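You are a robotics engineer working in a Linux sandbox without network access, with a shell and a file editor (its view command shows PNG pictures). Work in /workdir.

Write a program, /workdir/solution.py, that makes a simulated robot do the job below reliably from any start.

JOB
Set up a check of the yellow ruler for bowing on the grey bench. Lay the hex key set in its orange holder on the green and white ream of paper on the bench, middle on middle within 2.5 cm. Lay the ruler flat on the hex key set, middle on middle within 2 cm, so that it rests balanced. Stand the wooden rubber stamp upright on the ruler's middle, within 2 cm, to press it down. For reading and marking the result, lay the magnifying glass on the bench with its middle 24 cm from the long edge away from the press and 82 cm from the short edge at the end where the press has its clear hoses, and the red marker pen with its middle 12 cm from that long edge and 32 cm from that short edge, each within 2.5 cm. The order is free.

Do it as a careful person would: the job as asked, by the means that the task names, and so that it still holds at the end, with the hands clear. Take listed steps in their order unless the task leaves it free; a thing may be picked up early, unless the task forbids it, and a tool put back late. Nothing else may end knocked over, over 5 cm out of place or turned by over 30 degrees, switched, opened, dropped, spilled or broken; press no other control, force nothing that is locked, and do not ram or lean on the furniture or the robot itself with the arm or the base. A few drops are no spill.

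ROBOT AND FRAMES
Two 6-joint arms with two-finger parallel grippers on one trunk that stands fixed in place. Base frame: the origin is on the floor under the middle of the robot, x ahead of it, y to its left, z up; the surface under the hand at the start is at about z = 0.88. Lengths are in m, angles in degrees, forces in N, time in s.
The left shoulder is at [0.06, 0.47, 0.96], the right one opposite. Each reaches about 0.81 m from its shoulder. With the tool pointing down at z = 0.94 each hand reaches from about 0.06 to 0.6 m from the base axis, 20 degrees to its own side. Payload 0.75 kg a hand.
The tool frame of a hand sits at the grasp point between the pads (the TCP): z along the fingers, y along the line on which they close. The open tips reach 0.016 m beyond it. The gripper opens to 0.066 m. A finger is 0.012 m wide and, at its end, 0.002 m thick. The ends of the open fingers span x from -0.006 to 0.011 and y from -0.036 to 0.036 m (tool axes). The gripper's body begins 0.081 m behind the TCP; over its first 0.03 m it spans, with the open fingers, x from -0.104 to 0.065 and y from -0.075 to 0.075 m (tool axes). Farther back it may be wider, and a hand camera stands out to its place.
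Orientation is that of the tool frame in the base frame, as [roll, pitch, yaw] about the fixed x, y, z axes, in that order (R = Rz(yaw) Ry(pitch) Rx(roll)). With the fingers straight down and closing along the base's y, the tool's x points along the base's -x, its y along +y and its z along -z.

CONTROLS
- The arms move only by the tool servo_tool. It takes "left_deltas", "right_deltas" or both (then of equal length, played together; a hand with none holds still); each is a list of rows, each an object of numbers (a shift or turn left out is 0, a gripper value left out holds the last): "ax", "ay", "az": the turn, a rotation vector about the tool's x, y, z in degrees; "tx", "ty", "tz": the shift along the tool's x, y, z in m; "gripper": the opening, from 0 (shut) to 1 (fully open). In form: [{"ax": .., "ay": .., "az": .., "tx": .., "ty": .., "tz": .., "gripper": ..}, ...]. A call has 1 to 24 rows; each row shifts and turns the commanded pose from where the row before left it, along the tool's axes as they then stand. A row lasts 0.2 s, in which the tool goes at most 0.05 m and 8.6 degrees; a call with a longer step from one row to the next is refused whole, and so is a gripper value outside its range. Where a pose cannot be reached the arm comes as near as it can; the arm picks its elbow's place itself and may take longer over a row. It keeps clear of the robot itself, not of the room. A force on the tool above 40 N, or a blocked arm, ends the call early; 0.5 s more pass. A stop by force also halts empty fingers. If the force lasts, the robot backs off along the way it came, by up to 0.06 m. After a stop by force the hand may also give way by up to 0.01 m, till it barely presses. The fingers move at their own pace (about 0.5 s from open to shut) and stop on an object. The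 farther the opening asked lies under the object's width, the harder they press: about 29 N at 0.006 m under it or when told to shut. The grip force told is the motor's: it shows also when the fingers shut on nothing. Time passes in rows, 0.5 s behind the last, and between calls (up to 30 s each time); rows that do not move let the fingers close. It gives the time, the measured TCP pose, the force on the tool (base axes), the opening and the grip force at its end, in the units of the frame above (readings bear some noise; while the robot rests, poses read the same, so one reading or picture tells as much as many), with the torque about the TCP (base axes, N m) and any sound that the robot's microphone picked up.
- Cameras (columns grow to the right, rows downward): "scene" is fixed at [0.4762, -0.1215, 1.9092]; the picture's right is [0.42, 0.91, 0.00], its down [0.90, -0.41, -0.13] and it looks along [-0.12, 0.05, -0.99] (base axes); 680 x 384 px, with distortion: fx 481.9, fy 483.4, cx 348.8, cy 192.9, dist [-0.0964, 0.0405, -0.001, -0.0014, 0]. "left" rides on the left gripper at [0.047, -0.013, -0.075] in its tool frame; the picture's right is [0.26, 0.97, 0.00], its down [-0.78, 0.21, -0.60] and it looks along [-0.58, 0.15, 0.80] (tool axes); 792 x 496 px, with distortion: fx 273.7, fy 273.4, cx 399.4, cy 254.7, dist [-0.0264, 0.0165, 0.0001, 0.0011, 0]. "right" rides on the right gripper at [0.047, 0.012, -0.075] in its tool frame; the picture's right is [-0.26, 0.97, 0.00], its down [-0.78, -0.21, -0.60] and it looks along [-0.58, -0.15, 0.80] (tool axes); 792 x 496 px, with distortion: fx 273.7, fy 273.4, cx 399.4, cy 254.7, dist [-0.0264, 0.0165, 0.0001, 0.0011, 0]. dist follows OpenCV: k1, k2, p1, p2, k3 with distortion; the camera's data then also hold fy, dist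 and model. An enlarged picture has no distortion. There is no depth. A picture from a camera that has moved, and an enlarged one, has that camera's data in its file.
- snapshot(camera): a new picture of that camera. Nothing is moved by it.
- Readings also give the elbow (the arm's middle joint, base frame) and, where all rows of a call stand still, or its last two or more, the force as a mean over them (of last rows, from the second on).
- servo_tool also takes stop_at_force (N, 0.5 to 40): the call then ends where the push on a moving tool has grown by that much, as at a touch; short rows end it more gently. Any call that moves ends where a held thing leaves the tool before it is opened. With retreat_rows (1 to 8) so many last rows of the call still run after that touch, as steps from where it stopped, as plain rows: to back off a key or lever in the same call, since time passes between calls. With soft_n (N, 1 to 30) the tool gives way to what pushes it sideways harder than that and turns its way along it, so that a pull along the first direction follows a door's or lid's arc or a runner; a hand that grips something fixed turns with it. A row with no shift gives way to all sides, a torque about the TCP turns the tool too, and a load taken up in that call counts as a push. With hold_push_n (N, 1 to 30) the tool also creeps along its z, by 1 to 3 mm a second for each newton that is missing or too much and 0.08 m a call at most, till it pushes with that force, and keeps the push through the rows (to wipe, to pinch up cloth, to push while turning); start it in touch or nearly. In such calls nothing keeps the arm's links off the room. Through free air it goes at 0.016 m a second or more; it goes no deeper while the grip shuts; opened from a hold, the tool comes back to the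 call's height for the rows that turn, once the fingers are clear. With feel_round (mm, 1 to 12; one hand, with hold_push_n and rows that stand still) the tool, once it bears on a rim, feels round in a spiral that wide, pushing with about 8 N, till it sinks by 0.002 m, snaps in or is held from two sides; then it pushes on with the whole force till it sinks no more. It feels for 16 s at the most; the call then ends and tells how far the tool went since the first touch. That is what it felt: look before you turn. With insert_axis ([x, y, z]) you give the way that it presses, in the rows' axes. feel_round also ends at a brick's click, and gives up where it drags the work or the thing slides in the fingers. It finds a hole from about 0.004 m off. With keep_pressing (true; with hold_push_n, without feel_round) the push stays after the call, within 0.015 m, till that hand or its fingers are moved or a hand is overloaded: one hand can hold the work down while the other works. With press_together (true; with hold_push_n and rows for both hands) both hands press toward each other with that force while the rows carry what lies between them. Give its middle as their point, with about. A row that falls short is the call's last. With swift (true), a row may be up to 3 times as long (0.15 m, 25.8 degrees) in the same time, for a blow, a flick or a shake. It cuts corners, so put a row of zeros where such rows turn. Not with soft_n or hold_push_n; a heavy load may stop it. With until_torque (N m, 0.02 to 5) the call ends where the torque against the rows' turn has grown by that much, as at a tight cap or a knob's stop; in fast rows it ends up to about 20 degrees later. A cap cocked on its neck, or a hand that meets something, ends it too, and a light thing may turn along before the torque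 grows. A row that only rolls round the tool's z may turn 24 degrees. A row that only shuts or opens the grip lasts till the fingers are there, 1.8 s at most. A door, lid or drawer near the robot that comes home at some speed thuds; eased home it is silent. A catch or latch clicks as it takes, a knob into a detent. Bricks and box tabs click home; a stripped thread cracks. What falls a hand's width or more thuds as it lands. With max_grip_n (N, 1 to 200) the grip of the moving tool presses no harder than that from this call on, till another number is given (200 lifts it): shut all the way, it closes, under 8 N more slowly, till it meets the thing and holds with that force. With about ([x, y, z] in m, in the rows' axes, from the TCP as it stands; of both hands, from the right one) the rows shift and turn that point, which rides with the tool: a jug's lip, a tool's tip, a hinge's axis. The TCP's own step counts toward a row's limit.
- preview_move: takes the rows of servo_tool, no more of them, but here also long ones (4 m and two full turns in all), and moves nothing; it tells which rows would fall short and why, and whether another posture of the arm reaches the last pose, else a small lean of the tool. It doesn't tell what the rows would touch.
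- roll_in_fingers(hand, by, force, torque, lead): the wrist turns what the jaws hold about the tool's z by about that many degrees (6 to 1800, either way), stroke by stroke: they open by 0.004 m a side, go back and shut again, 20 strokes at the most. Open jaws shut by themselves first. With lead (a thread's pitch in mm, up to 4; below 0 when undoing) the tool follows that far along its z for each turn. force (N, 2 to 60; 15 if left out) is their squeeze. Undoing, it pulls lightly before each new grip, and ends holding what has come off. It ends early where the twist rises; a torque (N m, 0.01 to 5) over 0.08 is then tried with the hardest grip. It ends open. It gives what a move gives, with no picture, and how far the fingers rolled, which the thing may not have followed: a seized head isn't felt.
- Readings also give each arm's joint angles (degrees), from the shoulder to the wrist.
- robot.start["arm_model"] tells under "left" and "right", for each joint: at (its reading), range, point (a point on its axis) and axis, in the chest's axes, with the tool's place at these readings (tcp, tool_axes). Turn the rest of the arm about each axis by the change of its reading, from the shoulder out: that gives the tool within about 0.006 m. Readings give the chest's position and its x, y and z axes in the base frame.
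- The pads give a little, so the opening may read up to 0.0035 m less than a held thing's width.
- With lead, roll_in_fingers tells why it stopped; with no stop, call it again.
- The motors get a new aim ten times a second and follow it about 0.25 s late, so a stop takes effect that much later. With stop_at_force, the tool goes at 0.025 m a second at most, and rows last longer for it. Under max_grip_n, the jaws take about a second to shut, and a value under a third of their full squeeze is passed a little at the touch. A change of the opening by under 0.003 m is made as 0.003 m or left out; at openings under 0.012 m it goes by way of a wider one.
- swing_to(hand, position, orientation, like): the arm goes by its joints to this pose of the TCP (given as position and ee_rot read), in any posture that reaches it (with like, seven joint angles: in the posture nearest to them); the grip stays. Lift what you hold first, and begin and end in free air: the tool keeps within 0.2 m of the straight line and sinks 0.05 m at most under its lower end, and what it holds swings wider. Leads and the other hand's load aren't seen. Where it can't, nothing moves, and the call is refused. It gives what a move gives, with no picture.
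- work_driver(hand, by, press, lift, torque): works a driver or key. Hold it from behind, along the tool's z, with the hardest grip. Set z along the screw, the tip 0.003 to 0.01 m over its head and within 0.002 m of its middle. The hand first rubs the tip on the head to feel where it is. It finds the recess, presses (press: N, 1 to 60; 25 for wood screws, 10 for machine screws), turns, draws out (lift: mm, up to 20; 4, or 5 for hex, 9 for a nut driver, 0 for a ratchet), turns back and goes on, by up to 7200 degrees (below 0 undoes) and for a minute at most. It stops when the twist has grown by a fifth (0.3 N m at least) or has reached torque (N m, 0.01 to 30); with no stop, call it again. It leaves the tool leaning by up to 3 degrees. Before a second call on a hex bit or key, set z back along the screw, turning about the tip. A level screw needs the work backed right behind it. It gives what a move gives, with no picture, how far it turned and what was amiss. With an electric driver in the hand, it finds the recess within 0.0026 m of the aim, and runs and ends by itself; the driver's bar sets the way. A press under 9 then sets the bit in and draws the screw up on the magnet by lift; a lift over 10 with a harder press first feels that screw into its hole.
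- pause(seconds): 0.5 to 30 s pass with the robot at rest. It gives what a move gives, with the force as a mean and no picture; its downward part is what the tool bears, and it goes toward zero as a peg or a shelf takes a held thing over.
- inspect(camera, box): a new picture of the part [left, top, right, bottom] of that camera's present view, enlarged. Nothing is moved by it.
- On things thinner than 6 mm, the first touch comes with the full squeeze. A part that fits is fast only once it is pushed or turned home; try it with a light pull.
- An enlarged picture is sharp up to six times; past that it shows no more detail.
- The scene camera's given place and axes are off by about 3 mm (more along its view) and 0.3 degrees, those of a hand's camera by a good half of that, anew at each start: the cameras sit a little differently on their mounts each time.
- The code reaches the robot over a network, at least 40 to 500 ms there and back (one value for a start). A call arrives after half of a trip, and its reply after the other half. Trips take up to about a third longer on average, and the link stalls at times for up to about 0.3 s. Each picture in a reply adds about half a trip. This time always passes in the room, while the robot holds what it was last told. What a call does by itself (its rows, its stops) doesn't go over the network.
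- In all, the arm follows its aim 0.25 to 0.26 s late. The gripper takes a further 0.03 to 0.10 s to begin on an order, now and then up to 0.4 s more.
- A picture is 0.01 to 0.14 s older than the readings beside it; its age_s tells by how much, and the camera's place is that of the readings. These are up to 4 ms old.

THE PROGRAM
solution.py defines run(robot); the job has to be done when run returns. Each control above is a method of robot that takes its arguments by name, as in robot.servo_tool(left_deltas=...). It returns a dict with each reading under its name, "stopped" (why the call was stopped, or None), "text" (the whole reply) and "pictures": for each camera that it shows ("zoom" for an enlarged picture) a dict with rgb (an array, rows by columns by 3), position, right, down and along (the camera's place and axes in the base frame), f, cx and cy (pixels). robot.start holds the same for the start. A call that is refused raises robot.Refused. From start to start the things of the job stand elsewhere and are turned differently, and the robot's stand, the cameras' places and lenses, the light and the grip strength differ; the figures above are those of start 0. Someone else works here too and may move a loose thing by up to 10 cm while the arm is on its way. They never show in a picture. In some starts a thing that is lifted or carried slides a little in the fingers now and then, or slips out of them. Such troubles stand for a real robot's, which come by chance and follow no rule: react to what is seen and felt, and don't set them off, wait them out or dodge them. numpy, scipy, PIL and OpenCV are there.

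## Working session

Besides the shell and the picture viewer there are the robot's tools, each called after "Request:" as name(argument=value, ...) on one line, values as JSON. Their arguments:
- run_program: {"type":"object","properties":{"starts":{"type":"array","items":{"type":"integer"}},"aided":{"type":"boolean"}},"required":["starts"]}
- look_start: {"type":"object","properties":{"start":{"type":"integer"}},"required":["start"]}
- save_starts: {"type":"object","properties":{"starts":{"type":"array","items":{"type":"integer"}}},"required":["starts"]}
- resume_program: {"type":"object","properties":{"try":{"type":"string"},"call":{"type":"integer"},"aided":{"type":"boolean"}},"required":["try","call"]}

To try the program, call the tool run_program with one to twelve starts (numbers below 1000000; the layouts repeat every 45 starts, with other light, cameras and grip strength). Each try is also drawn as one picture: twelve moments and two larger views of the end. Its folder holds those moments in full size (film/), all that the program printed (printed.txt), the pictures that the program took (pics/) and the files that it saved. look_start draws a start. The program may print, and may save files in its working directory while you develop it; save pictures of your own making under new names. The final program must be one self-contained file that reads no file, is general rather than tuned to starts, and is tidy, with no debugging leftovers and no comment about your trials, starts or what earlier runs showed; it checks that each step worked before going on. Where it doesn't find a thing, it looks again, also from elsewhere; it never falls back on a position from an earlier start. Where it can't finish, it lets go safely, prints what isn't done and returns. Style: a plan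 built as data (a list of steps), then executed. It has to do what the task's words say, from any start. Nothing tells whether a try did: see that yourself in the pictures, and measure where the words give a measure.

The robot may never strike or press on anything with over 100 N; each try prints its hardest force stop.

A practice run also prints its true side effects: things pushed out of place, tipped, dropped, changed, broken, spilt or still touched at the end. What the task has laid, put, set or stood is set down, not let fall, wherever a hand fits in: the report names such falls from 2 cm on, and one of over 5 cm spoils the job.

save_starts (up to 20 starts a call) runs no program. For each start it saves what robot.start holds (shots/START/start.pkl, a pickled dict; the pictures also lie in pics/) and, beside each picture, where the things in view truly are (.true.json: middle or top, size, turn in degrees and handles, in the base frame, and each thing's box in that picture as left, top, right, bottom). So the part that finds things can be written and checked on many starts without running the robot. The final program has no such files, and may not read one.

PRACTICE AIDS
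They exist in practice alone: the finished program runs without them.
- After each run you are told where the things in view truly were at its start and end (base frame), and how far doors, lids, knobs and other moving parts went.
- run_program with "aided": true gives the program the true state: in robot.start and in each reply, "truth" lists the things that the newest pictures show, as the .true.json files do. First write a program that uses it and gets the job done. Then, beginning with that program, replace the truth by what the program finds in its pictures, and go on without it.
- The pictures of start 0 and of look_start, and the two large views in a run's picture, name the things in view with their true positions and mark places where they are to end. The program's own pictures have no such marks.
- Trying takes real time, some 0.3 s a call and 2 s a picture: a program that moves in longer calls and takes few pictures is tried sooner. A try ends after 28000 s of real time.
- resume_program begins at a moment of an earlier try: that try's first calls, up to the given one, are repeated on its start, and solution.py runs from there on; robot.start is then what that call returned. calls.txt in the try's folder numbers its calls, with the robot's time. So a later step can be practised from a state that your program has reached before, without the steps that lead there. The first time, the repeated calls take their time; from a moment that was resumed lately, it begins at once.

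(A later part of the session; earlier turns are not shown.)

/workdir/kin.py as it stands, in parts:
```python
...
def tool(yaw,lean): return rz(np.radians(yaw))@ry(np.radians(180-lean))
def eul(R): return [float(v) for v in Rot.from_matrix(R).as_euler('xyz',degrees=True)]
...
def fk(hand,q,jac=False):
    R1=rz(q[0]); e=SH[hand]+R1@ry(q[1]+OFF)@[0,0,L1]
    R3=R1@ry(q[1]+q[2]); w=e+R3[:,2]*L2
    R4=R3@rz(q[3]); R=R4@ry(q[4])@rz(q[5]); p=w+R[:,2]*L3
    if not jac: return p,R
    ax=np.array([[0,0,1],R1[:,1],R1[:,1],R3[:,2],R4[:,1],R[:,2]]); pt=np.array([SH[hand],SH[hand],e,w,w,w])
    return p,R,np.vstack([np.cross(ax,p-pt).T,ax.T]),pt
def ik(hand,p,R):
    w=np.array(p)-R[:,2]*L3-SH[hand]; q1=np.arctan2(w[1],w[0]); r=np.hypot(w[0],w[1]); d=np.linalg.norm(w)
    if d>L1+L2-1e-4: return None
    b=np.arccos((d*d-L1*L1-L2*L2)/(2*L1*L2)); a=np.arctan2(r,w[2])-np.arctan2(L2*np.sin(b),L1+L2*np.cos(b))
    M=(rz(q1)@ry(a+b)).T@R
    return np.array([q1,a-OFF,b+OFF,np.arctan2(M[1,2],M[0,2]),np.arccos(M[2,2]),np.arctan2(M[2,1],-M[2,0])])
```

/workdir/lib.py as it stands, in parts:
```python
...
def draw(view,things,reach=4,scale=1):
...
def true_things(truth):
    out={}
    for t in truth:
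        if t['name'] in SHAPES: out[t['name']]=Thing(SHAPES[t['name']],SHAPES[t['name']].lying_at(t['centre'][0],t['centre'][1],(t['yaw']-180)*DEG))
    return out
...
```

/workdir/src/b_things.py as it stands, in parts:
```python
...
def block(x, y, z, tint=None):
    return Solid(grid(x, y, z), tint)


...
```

View /workdir/pics/a.png

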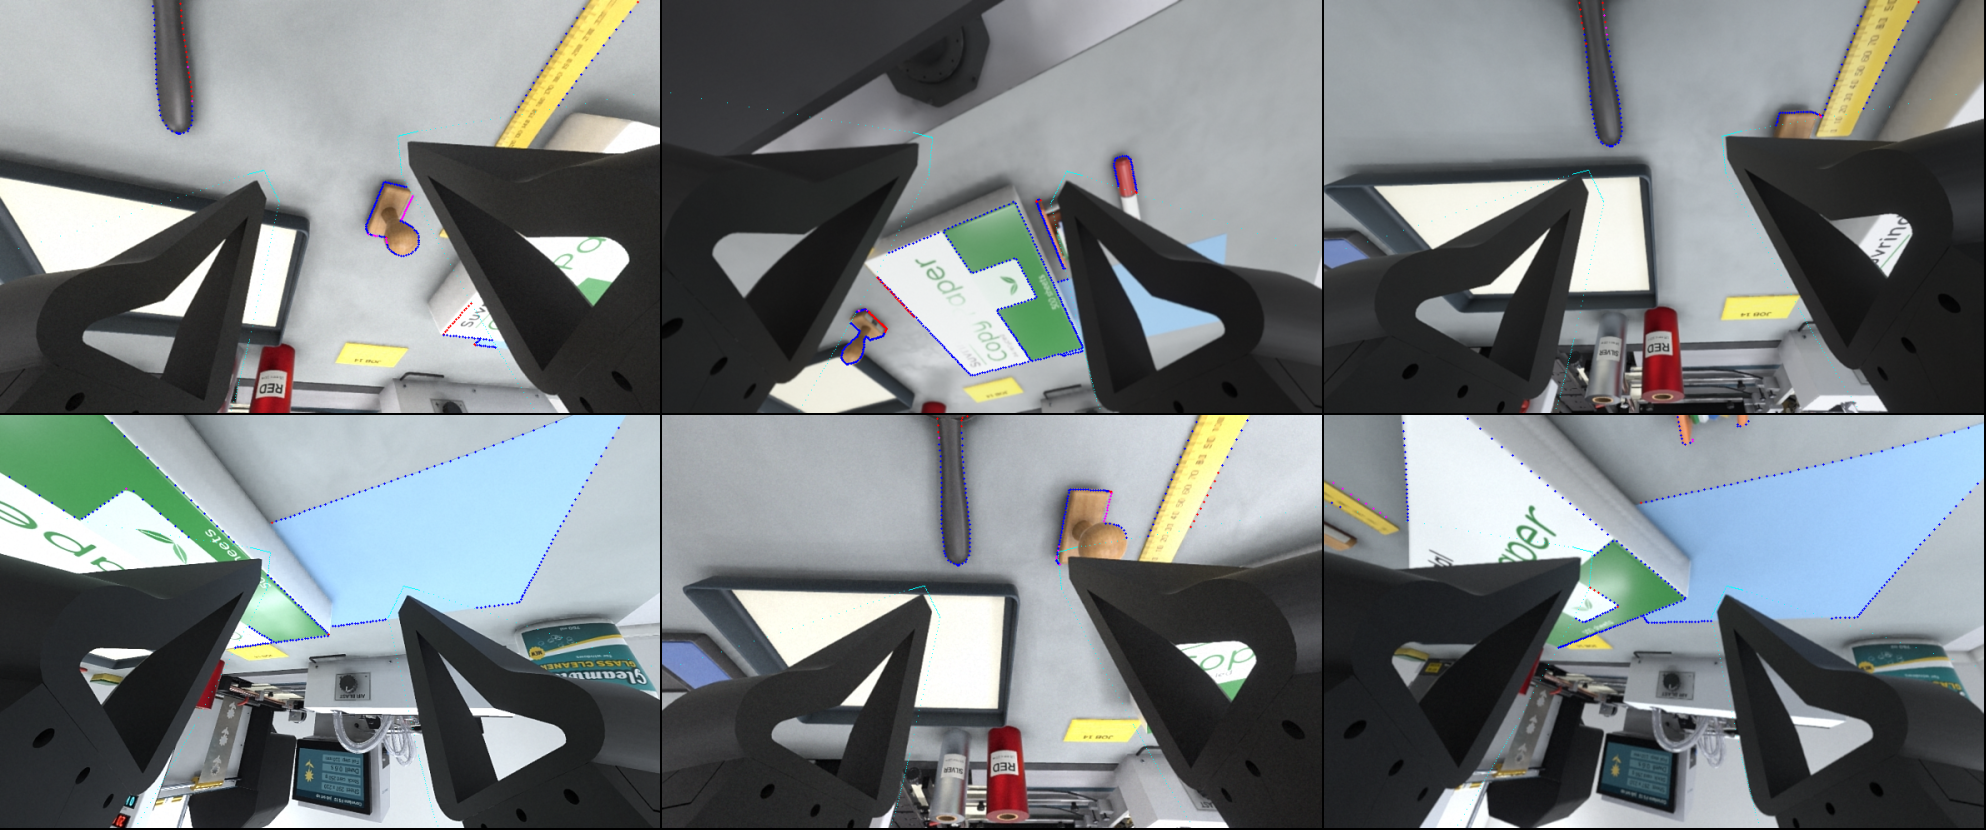

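```bash
cd /workdir; cat > cal2.py <<'E'
from lib import *
import pickle,kin
res=pickle.load(open('cal.pkl','rb'))
U=np.r_[[1e3]*3,[1/DEG]*3]
def grav(h,q):
    p,R,J,pt=kin.fk(h,q,True); e,w=pt[2],pt[3]; s=pt[0]
    ms=[(0.8,(s+e)/2,2),(0.8,(e+w)/2,3),(0.9,w+R[:,2]*.08,6)]
    return np.array([sum(J[3:,j]@np.cross(c-pt[j],[0,0,-9.81*m]) for m,c,k in ms if j<k) for j in range(6)])
def cols(o,kind):
    J=o['J']; h=o['hand']; p,R=kin.fk(h,o['q']); C=[J]
    tau=J.T@np.r_[o['r'][h+'_force'],o['r'][h+'_torque']]
    if 'b' in kind: C.append(np.eye(6)[:,:3])
    if 't' in kind: C.append(np.block([[R,np.zeros((3,3))],[np.zeros((3,3)),R]]))
    if 'g' in kind: C.append((J*grav(h,o['q']))[:,[1,2,3,4]])
    if 's' in kind: C.append((J*np.tanh(grav(h,o['q'])/.05))[:,[3,4]])
    if 'f' in kind: C.append(J*tau)
    if 'q' in kind: C.append(J*(o['q']-[0,.3,1.3,0,1.5,0]))
    return np.hstack(C)
for kind in ('','t','tb','tg','tgs','tgf','tq','tgq'):
    R=[];P=[]
    for s,out in res.items():
        for h in ('right','left'):
            O=[o for o in out if o['hand']==h and o['sd'][:3].max()<.002 and o['ag']>.7*o['n']]
            W=np.r_[[1/.0012]*3,[1/.003]*3]
            A=np.vstack([cols(o,kind)*W[:,None] for o in O]); y=np.concatenate([o['e']*W for o in O])
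            x=np.linalg.solve(A.T@A+np.eye(A.shape[1])/.05**2,A.T@y)
            R.append(((y-A@x).reshape(-1,6)/W*U)); P.append((s,h[0],len(O),x))
    print(kind,np.vstack(R).std(0),np.abs(np.vstack(R)).max(0))
    if kind in('tg',):
        for s,h,n,x in P: print('   ',s,h,n,(x[:6]/DEG).round(1),(x[6:12]*U).round(1),(x[12:]/DEG).round(2))
print('lag')
for s,out in res.items():
    for h in ('right','left'):
        O=[o for o in out if o['hand']==h]; o_=''
        lag=np.array([kin.ik(h,*o['r']['cmd'])-o['q'] for o in O])/DEG
        tau=np.array([o['J'].T@np.r_[o['r'][h+'_force'],o['r'][h+'_torque']] for o in O]); G=np.array([grav(h,o['q']) for o in O])
        for j in range(6):
            A=np.c_[tau[:,j],G[:,j],np.ones(len(O))]; x=np.linalg.lstsq(A,lag[:,j],rcond=None)[0]
            o_+=f"| {x[0]:+.2f} {x[1]:+.2f} r{(lag[:,j]-A@x).std():.2f} t{np.percentile(abs(tau[:,j]),90):.2f}"
        print(s,h[0],o_)
import matplotlib
E
python3 cal2.py 2>&1 | tail -32
```

```text
 [1.689 1.908 2.085 0.326 0.211 0.258] [5.2   5.368 6.    0.773 0.559 0.804]
t [1.182 1.706 1.712 0.272 0.178 0.204] [3.405 4.43  5.158 0.759 0.64  0.675]
tb [0.911 1.368 1.328 0.258 0.181 0.203] [2.744 3.696 3.693 0.765 0.633 0.594]
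tg [1.136 1.701 1.4   0.26  0.156 0.196] [2.943 4.568 3.8   0.861 0.43  0.605]
    0 r 23 [-1.6 -0.3 -1.8  3.7  1.7 -1.4] [-3.6 -1.3 -0.3 -0.1  0.1 -1.4] [ 0.04  0.43  0.2  -1.11]
    0 l 25 [ 1.1  0.8 -3.4 -2.7  2.   0.3] [-0.3  7.6 -3.   0.4  0.1  0.3] [-0.05  0.67  0.51 -1.61]
    5 r 15 [ 0.3 -1.2  1.5  0.4 -2.5  1.2] [ 0.2  4.6 -4.   0.   0.   1.2] [ 0.06 -0.15 -0.14 -0.71]
    5 l 26 [-0.4  0.4 -2.8  1.8  0.   0.5] [ 1.1 -1.7 -4.2 -0.2 -0.2  0.5] [ 0.01  0.67  0.02 -1.47]
    12 r 19 [ 0.4 -0.7  1.4  0.6 -2.2  0.8] [ 7.2 -0.3 -1.8 -0.1  0.5  0.8] [ 0.05 -0.39 -2.9  -0.04]
    12 l 23 [ 0.2 -0.6  2.8 -0.8 -1.5 -1. ] [ 4.9  2.5 -5.  -0.3  0.4 -1. ] [ 0.05 -0.69 -0.46  0.4 ]
tgs [1.143 1.746 1.399 0.241 0.149 0.196] [3.053 4.671 3.704 0.678 0.507 0.615]
tgf [1.132 1.721 1.321 0.25  0.156 0.187] [3.042 4.49  3.876 0.725 0.487 0.555]
tq [1.205 1.573 1.503 0.255 0.161 0.191] [3.103 3.87  4.299 0.827 0.499 0.61 ]
tgq [1.185 1.583 1.311 0.25  0.153 0.186] [2.944 4.425 3.376 0.674 0.474 0.643]
lag
0 r | -0.07 +0.00 r0.16 t1.37| +0.29 -0.12 r0.67 t2.71| -0.07 +0.27 r0.40 t6.46| +0.02 -1.65 r0.13 t0.23| +0.01 -0.71 r0.39 t5.17| -3.57 +0.00 r0.19 t0.06
0 l | -0.01 +0.00 r0.36 t0.72| +0.48 -0.51 r2.13 t3.22| -0.16 -12.34 r3.77 t6.61| -0.19 -2.49 r1.15 t0.36| -0.04 +1.59 r1.72 t5.65| -3.44 +0.00 r0.53 t0.05
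5 r | -0.21 +0.00 r0.15 t0.75| +0.02 +0.08 r0.80 t2.29| -0.10 -0.28 r0.18 t4.96| -0.00 -2.07 r0.14 t0.38| +0.07 +0.07 r0.27 t3.44| -1.16 +0.00 r0.28 t0.06
5 l | -0.08 +0.00 r0.12 t1.26| +0.28 -0.14 r0.82 t1.68| -0.08 +0.01 r0.22 t4.92| -0.13 -1.77 r0.19 t0.34| +0.03 -0.65 r0.20 t3.56| -2.01 +0.00 r0.24 t0.08
12 r | -0.17 +0.00 r0.17 t0.79| +0.14 -0.00 r0.67 t2.80| -0.10 -0.06 r0.24 t5.36| -0.10 -1.62 r0.20 t0.34| +0.04 -0.23 r0.33 t3.76| -1.57 +0.00 r0.28 t0.07
12 l | -0.09 +0.00 r0.17 t1.35| +0.31 -0.18 r0.88 t2.23| -0.10 +0.20 r0.31 t5.37| +0.10 -1.51 r0.21 t0.38| +0.04 -1.26 r0.30 t4.14| -2.50 +0.00 r0.25 t0.09
Traceback (most recent call last):
  File "/workdir/cal2.py", line 41, in <module>
    import matplotlib
ModuleNotFoundError: No module named 'matplotlib'
```

```bash
cd /workdir; sed -i '/^print(.lag.)/,$d; s/^for kind in .*/for kind in ():/' cal2.py; cat >> cal2.py <<'E'
for s,out in res.items():
    for h in ('right','left'):
        O=[o for o in out if o['hand']==h]; o_=''; rows=[]
        for a,o in zip(O,O[1:]):
            c=kin.ik(h,*o['r']['cmd']); d=c-kin.ik(h,*a['r']['cmd'])
            if abs(d).max()<1e-6: continue
            rows.append((d/DEG,(c-o['q'])/DEG,grav(h,o['q'])))
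        D,lag,G=map(np.array,zip(*rows))
        for j in range(6):
            m=(abs(D[:,j])>4)&(abs(lag).max(1)<5)
            A=np.c_[np.sign(D[m,j]),G[m,j]]; x=np.linalg.lstsq(A,lag[m,j],rcond=None)[0]
            o_+=f"| {x[0]:+.2f} {x[1]:+.2f} r{(lag[m,j]-A@x).std():.2f} "
        print(s,h[0],o_)
        if s==5 and h=='right':
            for r in rows: print(r[0].round(0),r[1].round(1),r[2].round(1)[1:5])
E
python3 cal2.py; grep -c . runs/008_start0/calls.txt; grep -iE "short|stop" runs/008_start0/calls.txt | head -3 | cut -c1-300; sed -n 12,14p runs/008_start0/calls.txt | cut -c1-200
```

```text
0 r | +0.14 +0.00 r0.07 | +0.92 -0.19 r0.20 | +0.35 -0.04 r0.34 | +0.12 -1.16 r0.12 | +0.25 -0.97 r0.22 | +0.12 +0.00 r0.16 
0 l | +0.11 +0.00 r0.09 | +1.02 -0.21 r0.12 | +0.40 -0.05 r0.22 | +0.16 +0.24 r0.12 | +0.15 -1.15 r0.18 | +0.17 -0.00 r0.12 
5 r | +0.18 +0.00 r0.07 | +0.98 -0.19 r0.18 | +0.41 -0.07 r0.18 | +0.12 -1.27 r0.13 | +0.29 -0.31 r0.17 | +0.24 +0.00 r0.15 
[ 44. -11.  16. -18. -24.  49.] [ 0.2 -2.   0.1 -0.4 -0.4  0.1] [5.1 4.  0.2 0.2]
[-17.  -1. -15.  22.  10. -56.] [-0.  -1.8 -0.8  0.1  0.2 -0.3] [ 5.1  4.1 -0.   0.3]
[-13.  36. -54.  -9.  30.  33.] [-0.1 -0.  -1.2 -0.3  0.7  0.2] [8.  3.6 0.1 0.1]
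[ -1. -53.  80.  -1. -41. -11.] [-0.1 -1.4  0.1 -0.1 -0.4 -0.1] [3.2 4.1 0.1 0.3]
[ 30.  32. -39.   7.  -0. -17.] [ 0.2 -0.2 -0.9  0.1 -0.1 -0.2] [ 6.6  4.2 -0.   0.4]
[-11.   6.   5.  -7.  -1.  16.] [-0.2 -0.4  0.1 -0.1 -0.5  0.2] [7.  4.1 0.1 0.3]
[  3. -20.   7.  -2.  21.  13.] [ 0.1 -2.   0.2 -0.2  0.   0.4] [5.  4.  0.1 0.1]
[ -8. -27.  29.   6. -21. -26.] [-0.1 -1.2  0.1 -0.  -0.3  0.1] [2.2 4.2 0.  0.4]
[  8.  40. -28.  -3.  17.  34.] [ 0.2 -0.2 -0.6 -0.2  0.2  0.6] [6.  3.9 0.  0. ]
[ -8. -26.  24.   1. -13. -28.] [-0.2 -1.7  0.2  0.1 -0.6 -0.2] [3.6 4.  0.  0.2]
[-29.  14. -13.   5.  33.   1.] [-0.3 -0.1 -0.5  0.2  0.1  0.3] [ 4.6  3.6 -0.  -0.2]
[17. -2. -8. -3. -8. 16.] [ 0.2 -1.6 -0.5 -0.2 -0.3  0.4] [ 4.8  3.8  0.  -0. ]
[ 10.  27. -30.   6.  12.  10.] [ 0.2 -0.6 -0.3  0.  -0.   0.3] [ 7.3  3.7 -0.1 -0.1]
[ 14. -24.  42. -22. -60.  -6.] [ 0.1 -2.2  0.3 -0.5 -0.6  0. ] [5.4 4.1 0.1 0.4]
[-31.   4. -12.  17.  32. -27.] [-0.2 -0.2 -0.7  0.2  0.3 -0.1] [5.5 4.  0.  0.1]
[  1. -37.  36. -10. -17.  19.] [ 0.1 -1.2 -0.1 -0.  -0.3  0.2] [1.8 4.1 0.1 0.3]
[  1.  53. -64.   9.  37.  -5.] [-0.  -0.3 -0.6  0.3  0.2 -0. ] [7.  3.8 0.  0. ]
[-13. -18.  29.   1. -14. -15.] [-0.3 -2.1  0.1  0.2 -0.4 -0.5] [5.4 3.9 0.  0.1]
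[ 10.  -2.  -1.  -6. -16.  14.] [ 0.2 -1.8 -0.4 -0.3 -0.4  0.4] [5.4 4.1 0.1 0.3]
5 l | +0.09 +0.00 r0.08 | +0.96 -0.20 r0.08 | +0.31 -0.04 r0.15 | +0.12 -1.23 r0.15 | +0.08 -1.24 r0.16 | +0.22 -0.00 r0.13 
12 r | +0.20 +0.00 r0.08 | +0.90 -0.19 r0.15 | +0.43 -0.05 r0.16 | +0.22 -0.30 r0.10 | +0.32 -0.64 r0.17 | +0.25 -0.00 r0.16 
12 l | +0.13 +0.00 r0.06 | +1.00 -0.20 r0.10 | +0.35 -0.04 r0.13 | +0.20 -0.71 r0.15 | +0.13 -1.68 r0.12 | +0.25 -0.00 r0.16 
191
12 8.1 s snapshot
13 9.4 s servo_tool
14 10.7 s pause
```

```bash
cd /workdir
cat > body.py <<'E'
import pickle
def proj(p,X):
    d=np.array(X)-p['position']; z=d@p['along']; x=d@p['right']/z; y=d@p['down']/z
    k=p['dist']; r2=x*x+y*y; g=1+k[0]*r2+k[1]*r2*r2
    return p['cx']+p['f']*x*g, p['cy']+p['fy']*y*g
def run(robot):
    park=lambda h: robot.swing_to(hand=h,position=[0.10,0.28 if h=='left' else -0.28,1.12],orientation=eul(tool(-70 if h=='left' else 70,0)))
    park('left'); park('right')
    r=robot.snapshot(camera='scene'); p=r['pictures']['scene']; D=dict(scene=p,truth=r['truth'],zoom=[],hand=[])
    T={t['name']:t for t in r['truth']}
    for n in ('ream of paper','hex key set','ruler','rubber stamp','magnifying glass','marker pen'):
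        u,v=proj(p,T[n]['centre']); w=p['f']*(T[n]['size'][0]*.6+.05)/(p['position'][2]-.88)
        D['zoom'].append((n,robot.inspect(camera='scene',box=[int(max(0,u-w)),int(max(0,v-w)),int(min(680,u+w)),int(min(384,v+w))])['pictures']['zoom']))
    for h,sg in (('left',1),('right',-1)):
        robot.swing_to(hand=h,position=[0.33,0.15*sg,1.10],orientation=eul(tool(-25*sg,-10)))
        r=robot.pause(seconds=.5); r=dict(r); r['pic']=robot.snapshot(camera=h)['pictures'][h]; r['hand']=h; D['hand'].append(r)
        park(h)
    pickle.dump(D,open('log.pkl','wb'))
E
cat kin.py body.py > solution.py
```

```text
(no output)
```

Request:
run_program(starts=[3,7,14,17,22,23,25,26], aided=true)

```text
start 3: the program ran to its end; ended at 17 s after 17 calls; force stops 0; side effects: none; picture: runs/011_start3/film.png
truly, at the start (base frame, m): hex key set middle [0.492, 0.14, 0.894], turned 180.0 degrees; ream of paper middle [0.52, -0.06, 0.906], turned 180.0 degrees; ruler middle [0.39, -0.206, 0.881], turned 180.0 degrees; rubber stamp middle [0.381, -0.28, 0.919], turned 180.0 degrees; magnifying glass middle [0.436, -0.487, 0.889], turned 180.0 degrees; layout bench top [0.62, -0.38, 0.88], turned 180.0 degrees; marker pen middle [0.391, 0.341, 0.889], turned 180.0 degrees
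truly, at the end (base frame, m): hex key set middle [0.492, 0.14, 0.894], turned 180.0 degrees; ream of paper middle [0.52, -0.06, 0.906], turned 180.0 degrees; ruler middle [0.39, -0.206, 0.881], turned 180.0 degrees; rubber stamp middle [0.381, -0.28, 0.919], turned 180.0 degrees; magnifying glass middle [0.436, -0.487, 0.889], turned 180.0 degrees; layout bench top [0.62, -0.38, 0.88], turned 180.0 degrees; marker pen middle [0.391, 0.341, 0.889], turned 180.0 degrees

start 7: the program ran to its end; ended at 16 s after 17 calls; force stops 0; side effects: none; picture: runs/011_start7/film.png
truly, at the start (base frame, m): hex key set middle [0.444, 0.134, 0.894], turned -180.0 degrees; ream of paper middle [0.455, -0.03, 0.906], turned 178.0 degrees; ruler middle [0.329, -0.175, 0.881], turned -180.0 degrees; rubber stamp middle [0.468, -0.241, 0.919], turned -180.0 degrees; magnifying glass middle [0.367, -0.484, 0.889], turned -180.0 degrees; layout bench top [0.57, -0.33, 0.88], turned -180.0 degrees; marker pen middle [0.42, 0.29, 0.889], turned -180.0 degrees; finished work tray middle [0.615, -0.495, 0.895], turned -90.0 degrees; gold flower proof card middle [0.615, -0.495, 0.884], its own corners [[0.51, -0.347, 0.884], [0.51, -0.644, 0.884], [0.72, -0.644, 0.884], [0.72, -0.347, 0.884]], 100% lying open
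truly, at the end (base frame, m): hex key set middle [0.444, 0.134, 0.894], turned -180.0 degrees; ream of paper middle [0.455, -0.03, 0.906], turned 178.0 degrees; ruler middle [0.329, -0.175, 0.881], turned -180.0 degrees; rubber stamp middle [0.468, -0.241, 0.919], turned -180.0 degrees; magnifying glass middle [0.367, -0.484, 0.889], turned -180.0 degrees; layout bench top [0.57, -0.33, 0.88], turned -180.0 degrees; marker pen middle [0.42, 0.29, 0.889], turned -180.0 degrees

start 14: the program ran to its end; ended at 18 s after 17 calls; force stops 0; side effects: none; picture: runs/011_start14/film.png
truly, at the start (base frame, m): hex key set middle [0.448, 0.179, 0.894], turned 180.0 degrees; ream of paper middle [0.537, -0.03, 0.906], turned -91.0 degrees; ruler middle [0.366, -0.204, 0.881], turned 180.0 degrees; rubber stamp middle [0.622, -0.28, 0.919], turned 180.0 degrees; magnifying glass middle [0.373, -0.454, 0.889], turned 180.0 degrees; layout bench top [0.62, -0.33, 0.88], turned 180.0 degrees; marker pen middle [0.404, 0.29, 0.889], turned 180.0 degrees; finished work tray middle [0.665, -0.495, 0.895], turned -90.0 degrees; gold flower proof card middle [0.665, -0.495, 0.884], its own corners [[0.56, -0.347, 0.884], [0.56, -0.644, 0.884], [0.77, -0.644, 0.884], [0.77, -0.347, 0.884]], 100% lying open
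truly, at the end (base frame, m): hex key set middle [0.448, 0.179, 0.894], turned 180.0 degrees; ream of paper middle [0.537, -0.03, 0.906], turned -91.0 degrees; ruler middle [0.366, -0.204, 0.881], turned 180.0 degrees; rubber stamp middle [0.622, -0.28, 0.919], turned 180.0 degrees; magnifying glass middle [0.373, -0.454, 0.889], turned 180.0 degrees; layout bench top [0.62, -0.33, 0.88], turned 180.0 degrees; marker pen middle [0.404, 0.29, 0.889], turned 180.0 degrees

start 17: the program ran to its end; ended at 20 s after 17 calls; force stops 0; side effects: none; picture: runs/011_start17/film.png
truly, at the start (base frame, m): hex key set middle [0.311, 0.158, 0.894], turned -180.0 degrees; ream of paper middle [0.592, -0.003, 0.906], turned 73.0 degrees; ruler middle [0.318, -0.288, 0.881], turned -180.0 degrees; rubber stamp middle [0.454, -0.244, 0.919], turned -180.0 degrees; magnifying glass middle [0.354, -0.392, 0.889], turned -180.0 degrees; layout bench top [0.57, -0.33, 0.88], turned -180.0 degrees; marker pen middle [0.362, 0.367, 0.889], turned -180.0 degrees; blank blue card middle [0.62, 0.195, 0.88], its own corners [[0.52, 0.347, 0.88], [0.51, 0.05, 0.88], [0.72, 0.043, 0.88], [0.73, 0.34, 0.88]], 100% lying open; finished work tray middle [0.615, -0.495, 0.895], turned -90.0 degrees; gold flower proof card middle [0.615, -0.495, 0.884], its own corners [[0.51, -0.347, 0.884], [0.51, -0.644, 0.884], [0.72, -0.644, 0.884], [0.72, -0.347, 0.884]], 100% lying open
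truly, at the end (base frame, m): hex key set middle [0.311, 0.158, 0.894], turned -180.0 degrees; ream of paper middle [0.592, -0.003, 0.906], turned 73.0 degrees; ruler middle [0.318, -0.288, 0.881], turned -180.0 degrees; rubber stamp middle [0.454, -0.244, 0.919], turned -180.0 degrees; magnifying glass middle [0.354, -0.392, 0.889], turned -180.0 degrees; layout bench top [0.57, -0.33, 0.88], turned -180.0 degrees; marker pen middle [0.362, 0.367, 0.889], turned -180.0 degrees

start 22: the program ran to its end; ended at 15 s after 17 calls; force stops 0; side effects: none; picture: runs/011_start22/film.png
truly, at the start (base frame, m): hex key set middle [0.426, 0.14, 0.894], turned 180.0 degrees; ream of paper middle [0.591, -0.102, 0.906], turned 84.0 degrees; ruler middle [0.313, -0.241, 0.881], turned 180.0 degrees; rubber stamp middle [0.419, -0.304, 0.919], turned 180.0 degrees; magnifying glass middle [0.34, -0.57, 0.889], turned 180.0 degrees; layout bench top [0.57, -0.38, 0.88], turned 180.0 degrees; marker pen middle [0.397, 0.314, 0.889], turned 180.0 degrees; finished work tray middle [0.615, -0.545, 0.895], turned -90.0 degrees; gold flower proof card middle [0.615, -0.545, 0.884], its own corners [[0.51, -0.397, 0.884], [0.51, -0.694, 0.884], [0.72, -0.694, 0.884], [0.72, -0.397, 0.884]], 100% lying open; blank blue card middle [0.62, 0.145, 0.88], its own corners [[0.52, 0.297, 0.88], [0.51, 0.0, 0.88], [0.72, -0.007, 0.88], [0.73, 0.289, 0.88]], 100% lying open
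truly, at the end (base frame, m): hex key set middle [0.426, 0.14, 0.894], turned 180.0 degrees; ream of paper middle [0.591, -0.102, 0.906], turned 84.0 degrees; ruler middle [0.313, -0.241, 0.881], turned 180.0 degrees; rubber stamp middle [0.419, -0.304, 0.919], turned 180.0 degrees; magnifying glass middle [0.34, -0.57, 0.889], turned 180.0 degrees; layout bench top [0.57, -0.38, 0.88], turned 180.0 degrees; marker pen middle [0.397, 0.314, 0.889], turned 180.0 degrees

start 23: the program ran to its end; ended at 20 s after 17 calls; force stops 0; side effects: none; picture: runs/011_start23/film.png
truly, at the start (base frame, m): hex key set middle [0.516, 0.359, 0.894], turned 180.0 degrees; ream of paper middle [0.583, 0.191, 0.906], turned 176.0 degrees; ruler middle [0.535, -0.007, 0.881], turned 180.0 degrees; rubber stamp middle [0.635, -0.133, 0.919], turned 180.0 degrees; magnifying glass middle [0.41, -0.424, 0.889], turned 180.0 degrees; layout bench top [0.67, -0.23, 0.88], turned 180.0 degrees; marker pen middle [0.422, 0.472, 0.889], turned 180.0 degrees
truly, at the end (base frame, m): hex key set middle [0.516, 0.359, 0.894], turned 180.0 degrees; ream of paper middle [0.583, 0.191, 0.906], turned 176.0 degrees; ruler middle [0.535, -0.007, 0.881], turned 180.0 degrees; rubber stamp middle [0.635, -0.133, 0.919], turned 180.0 degrees; magnifying glass middle [0.41, -0.424, 0.889], turned 180.0 degrees; layout bench top [0.67, -0.23, 0.88], turned 180.0 degrees; marker pen middle [0.422, 0.472, 0.889], turned 180.0 degrees

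start 25: the program ran to its end; ended at 14 s after 17 calls; force stops 0; side effects: none; picture: runs/011_start25/film.png
truly, at the start (base frame, m): hex key set middle [0.311, 0.159, 0.894], turned -180.0 degrees; ream of paper middle [0.471, -0.039, 0.906], turned 171.0 degrees; ruler middle [0.399, -0.227, 0.881], turned -180.0 degrees; rubber stamp middle [0.335, -0.334, 0.919], turned -180.0 degrees; magnifying glass middle [0.327, -0.528, 0.889], turned -180.0 degrees; layout bench top [0.57, -0.33, 0.88], turned -180.0 degrees; marker pen middle [0.317, 0.365, 0.889], turned -180.0 degrees; finished work tray middle [0.615, -0.495, 0.895], turned -90.0 degrees; gold flower proof card middle [0.615, -0.495, 0.884], its own corners [[0.51, -0.347, 0.884], [0.51, -0.644, 0.884], [0.72, -0.644, 0.884], [0.72, -0.347, 0.884]], 100% lying open; blank blue card middle [0.62, 0.195, 0.88], its own corners [[0.52, 0.347, 0.88], [0.51, 0.05, 0.88], [0.72, 0.043, 0.88], [0.73, 0.34, 0.88]], 100% lying open; red foil roll middle [0.81, -0.33, 0.942], turned -80.0 degrees; silver foil roll middle [0.82, -0.42, 0.942], turned -100.0 degrees
truly, at the end (base frame, m): hex key set middle [0.311, 0.159, 0.894], turned -180.0 degrees; ream of paper middle [0.471, -0.039, 0.906], turned 171.0 degrees; ruler middle [0.399, -0.227, 0.881], turned -180.0 degrees; rubber stamp middle [0.335, -0.334, 0.919], turned -180.0 degrees; magnifying glass middle [0.327, -0.528, 0.889], turned -180.0 degrees; layout bench top [0.57, -0.33, 0.88], turned -180.0 degrees; marker pen middle [0.317, 0.365, 0.889], turned -180.0 degrees

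start 26: the program ran to its end; ended at 22 s after 17 calls; force stops 0; side effects: none; picture: runs/011_start26/film.png
truly, at the start (base frame, m): hex key set middle [0.472, 0.218, 0.894], turned -180.0 degrees; ream of paper middle [0.448, -0.033, 0.906], turned -3.0 degrees; ruler middle [0.367, -0.165, 0.881], turned -180.0 degrees; rubber stamp middle [0.405, -0.323, 0.919], turned -180.0 degrees; magnifying glass middle [0.414, -0.407, 0.889], turned -180.0 degrees; layout bench top [0.62, -0.33, 0.88], turned -180.0 degrees; marker pen middle [0.481, 0.304, 0.889], turned -180.0 degrees
truly, at the end (base frame, m): hex key set middle [0.472, 0.218, 0.894], turned -180.0 degrees; ream of paper middle [0.448, -0.033, 0.906], turned -3.0 degrees; ruler middle [0.367, -0.165, 0.881], turned -180.0 degrees; rubber stamp middle [0.405, -0.323, 0.919], turned -180.0 degrees; magnifying glass middle [0.414, -0.407, 0.889], turned -180.0 degrees; layout bench top [0.62, -0.33, 0.88], turned -180.0 degrees; marker pen middle [0.481, 0.304, 0.889], turned -180.0 degrees
```

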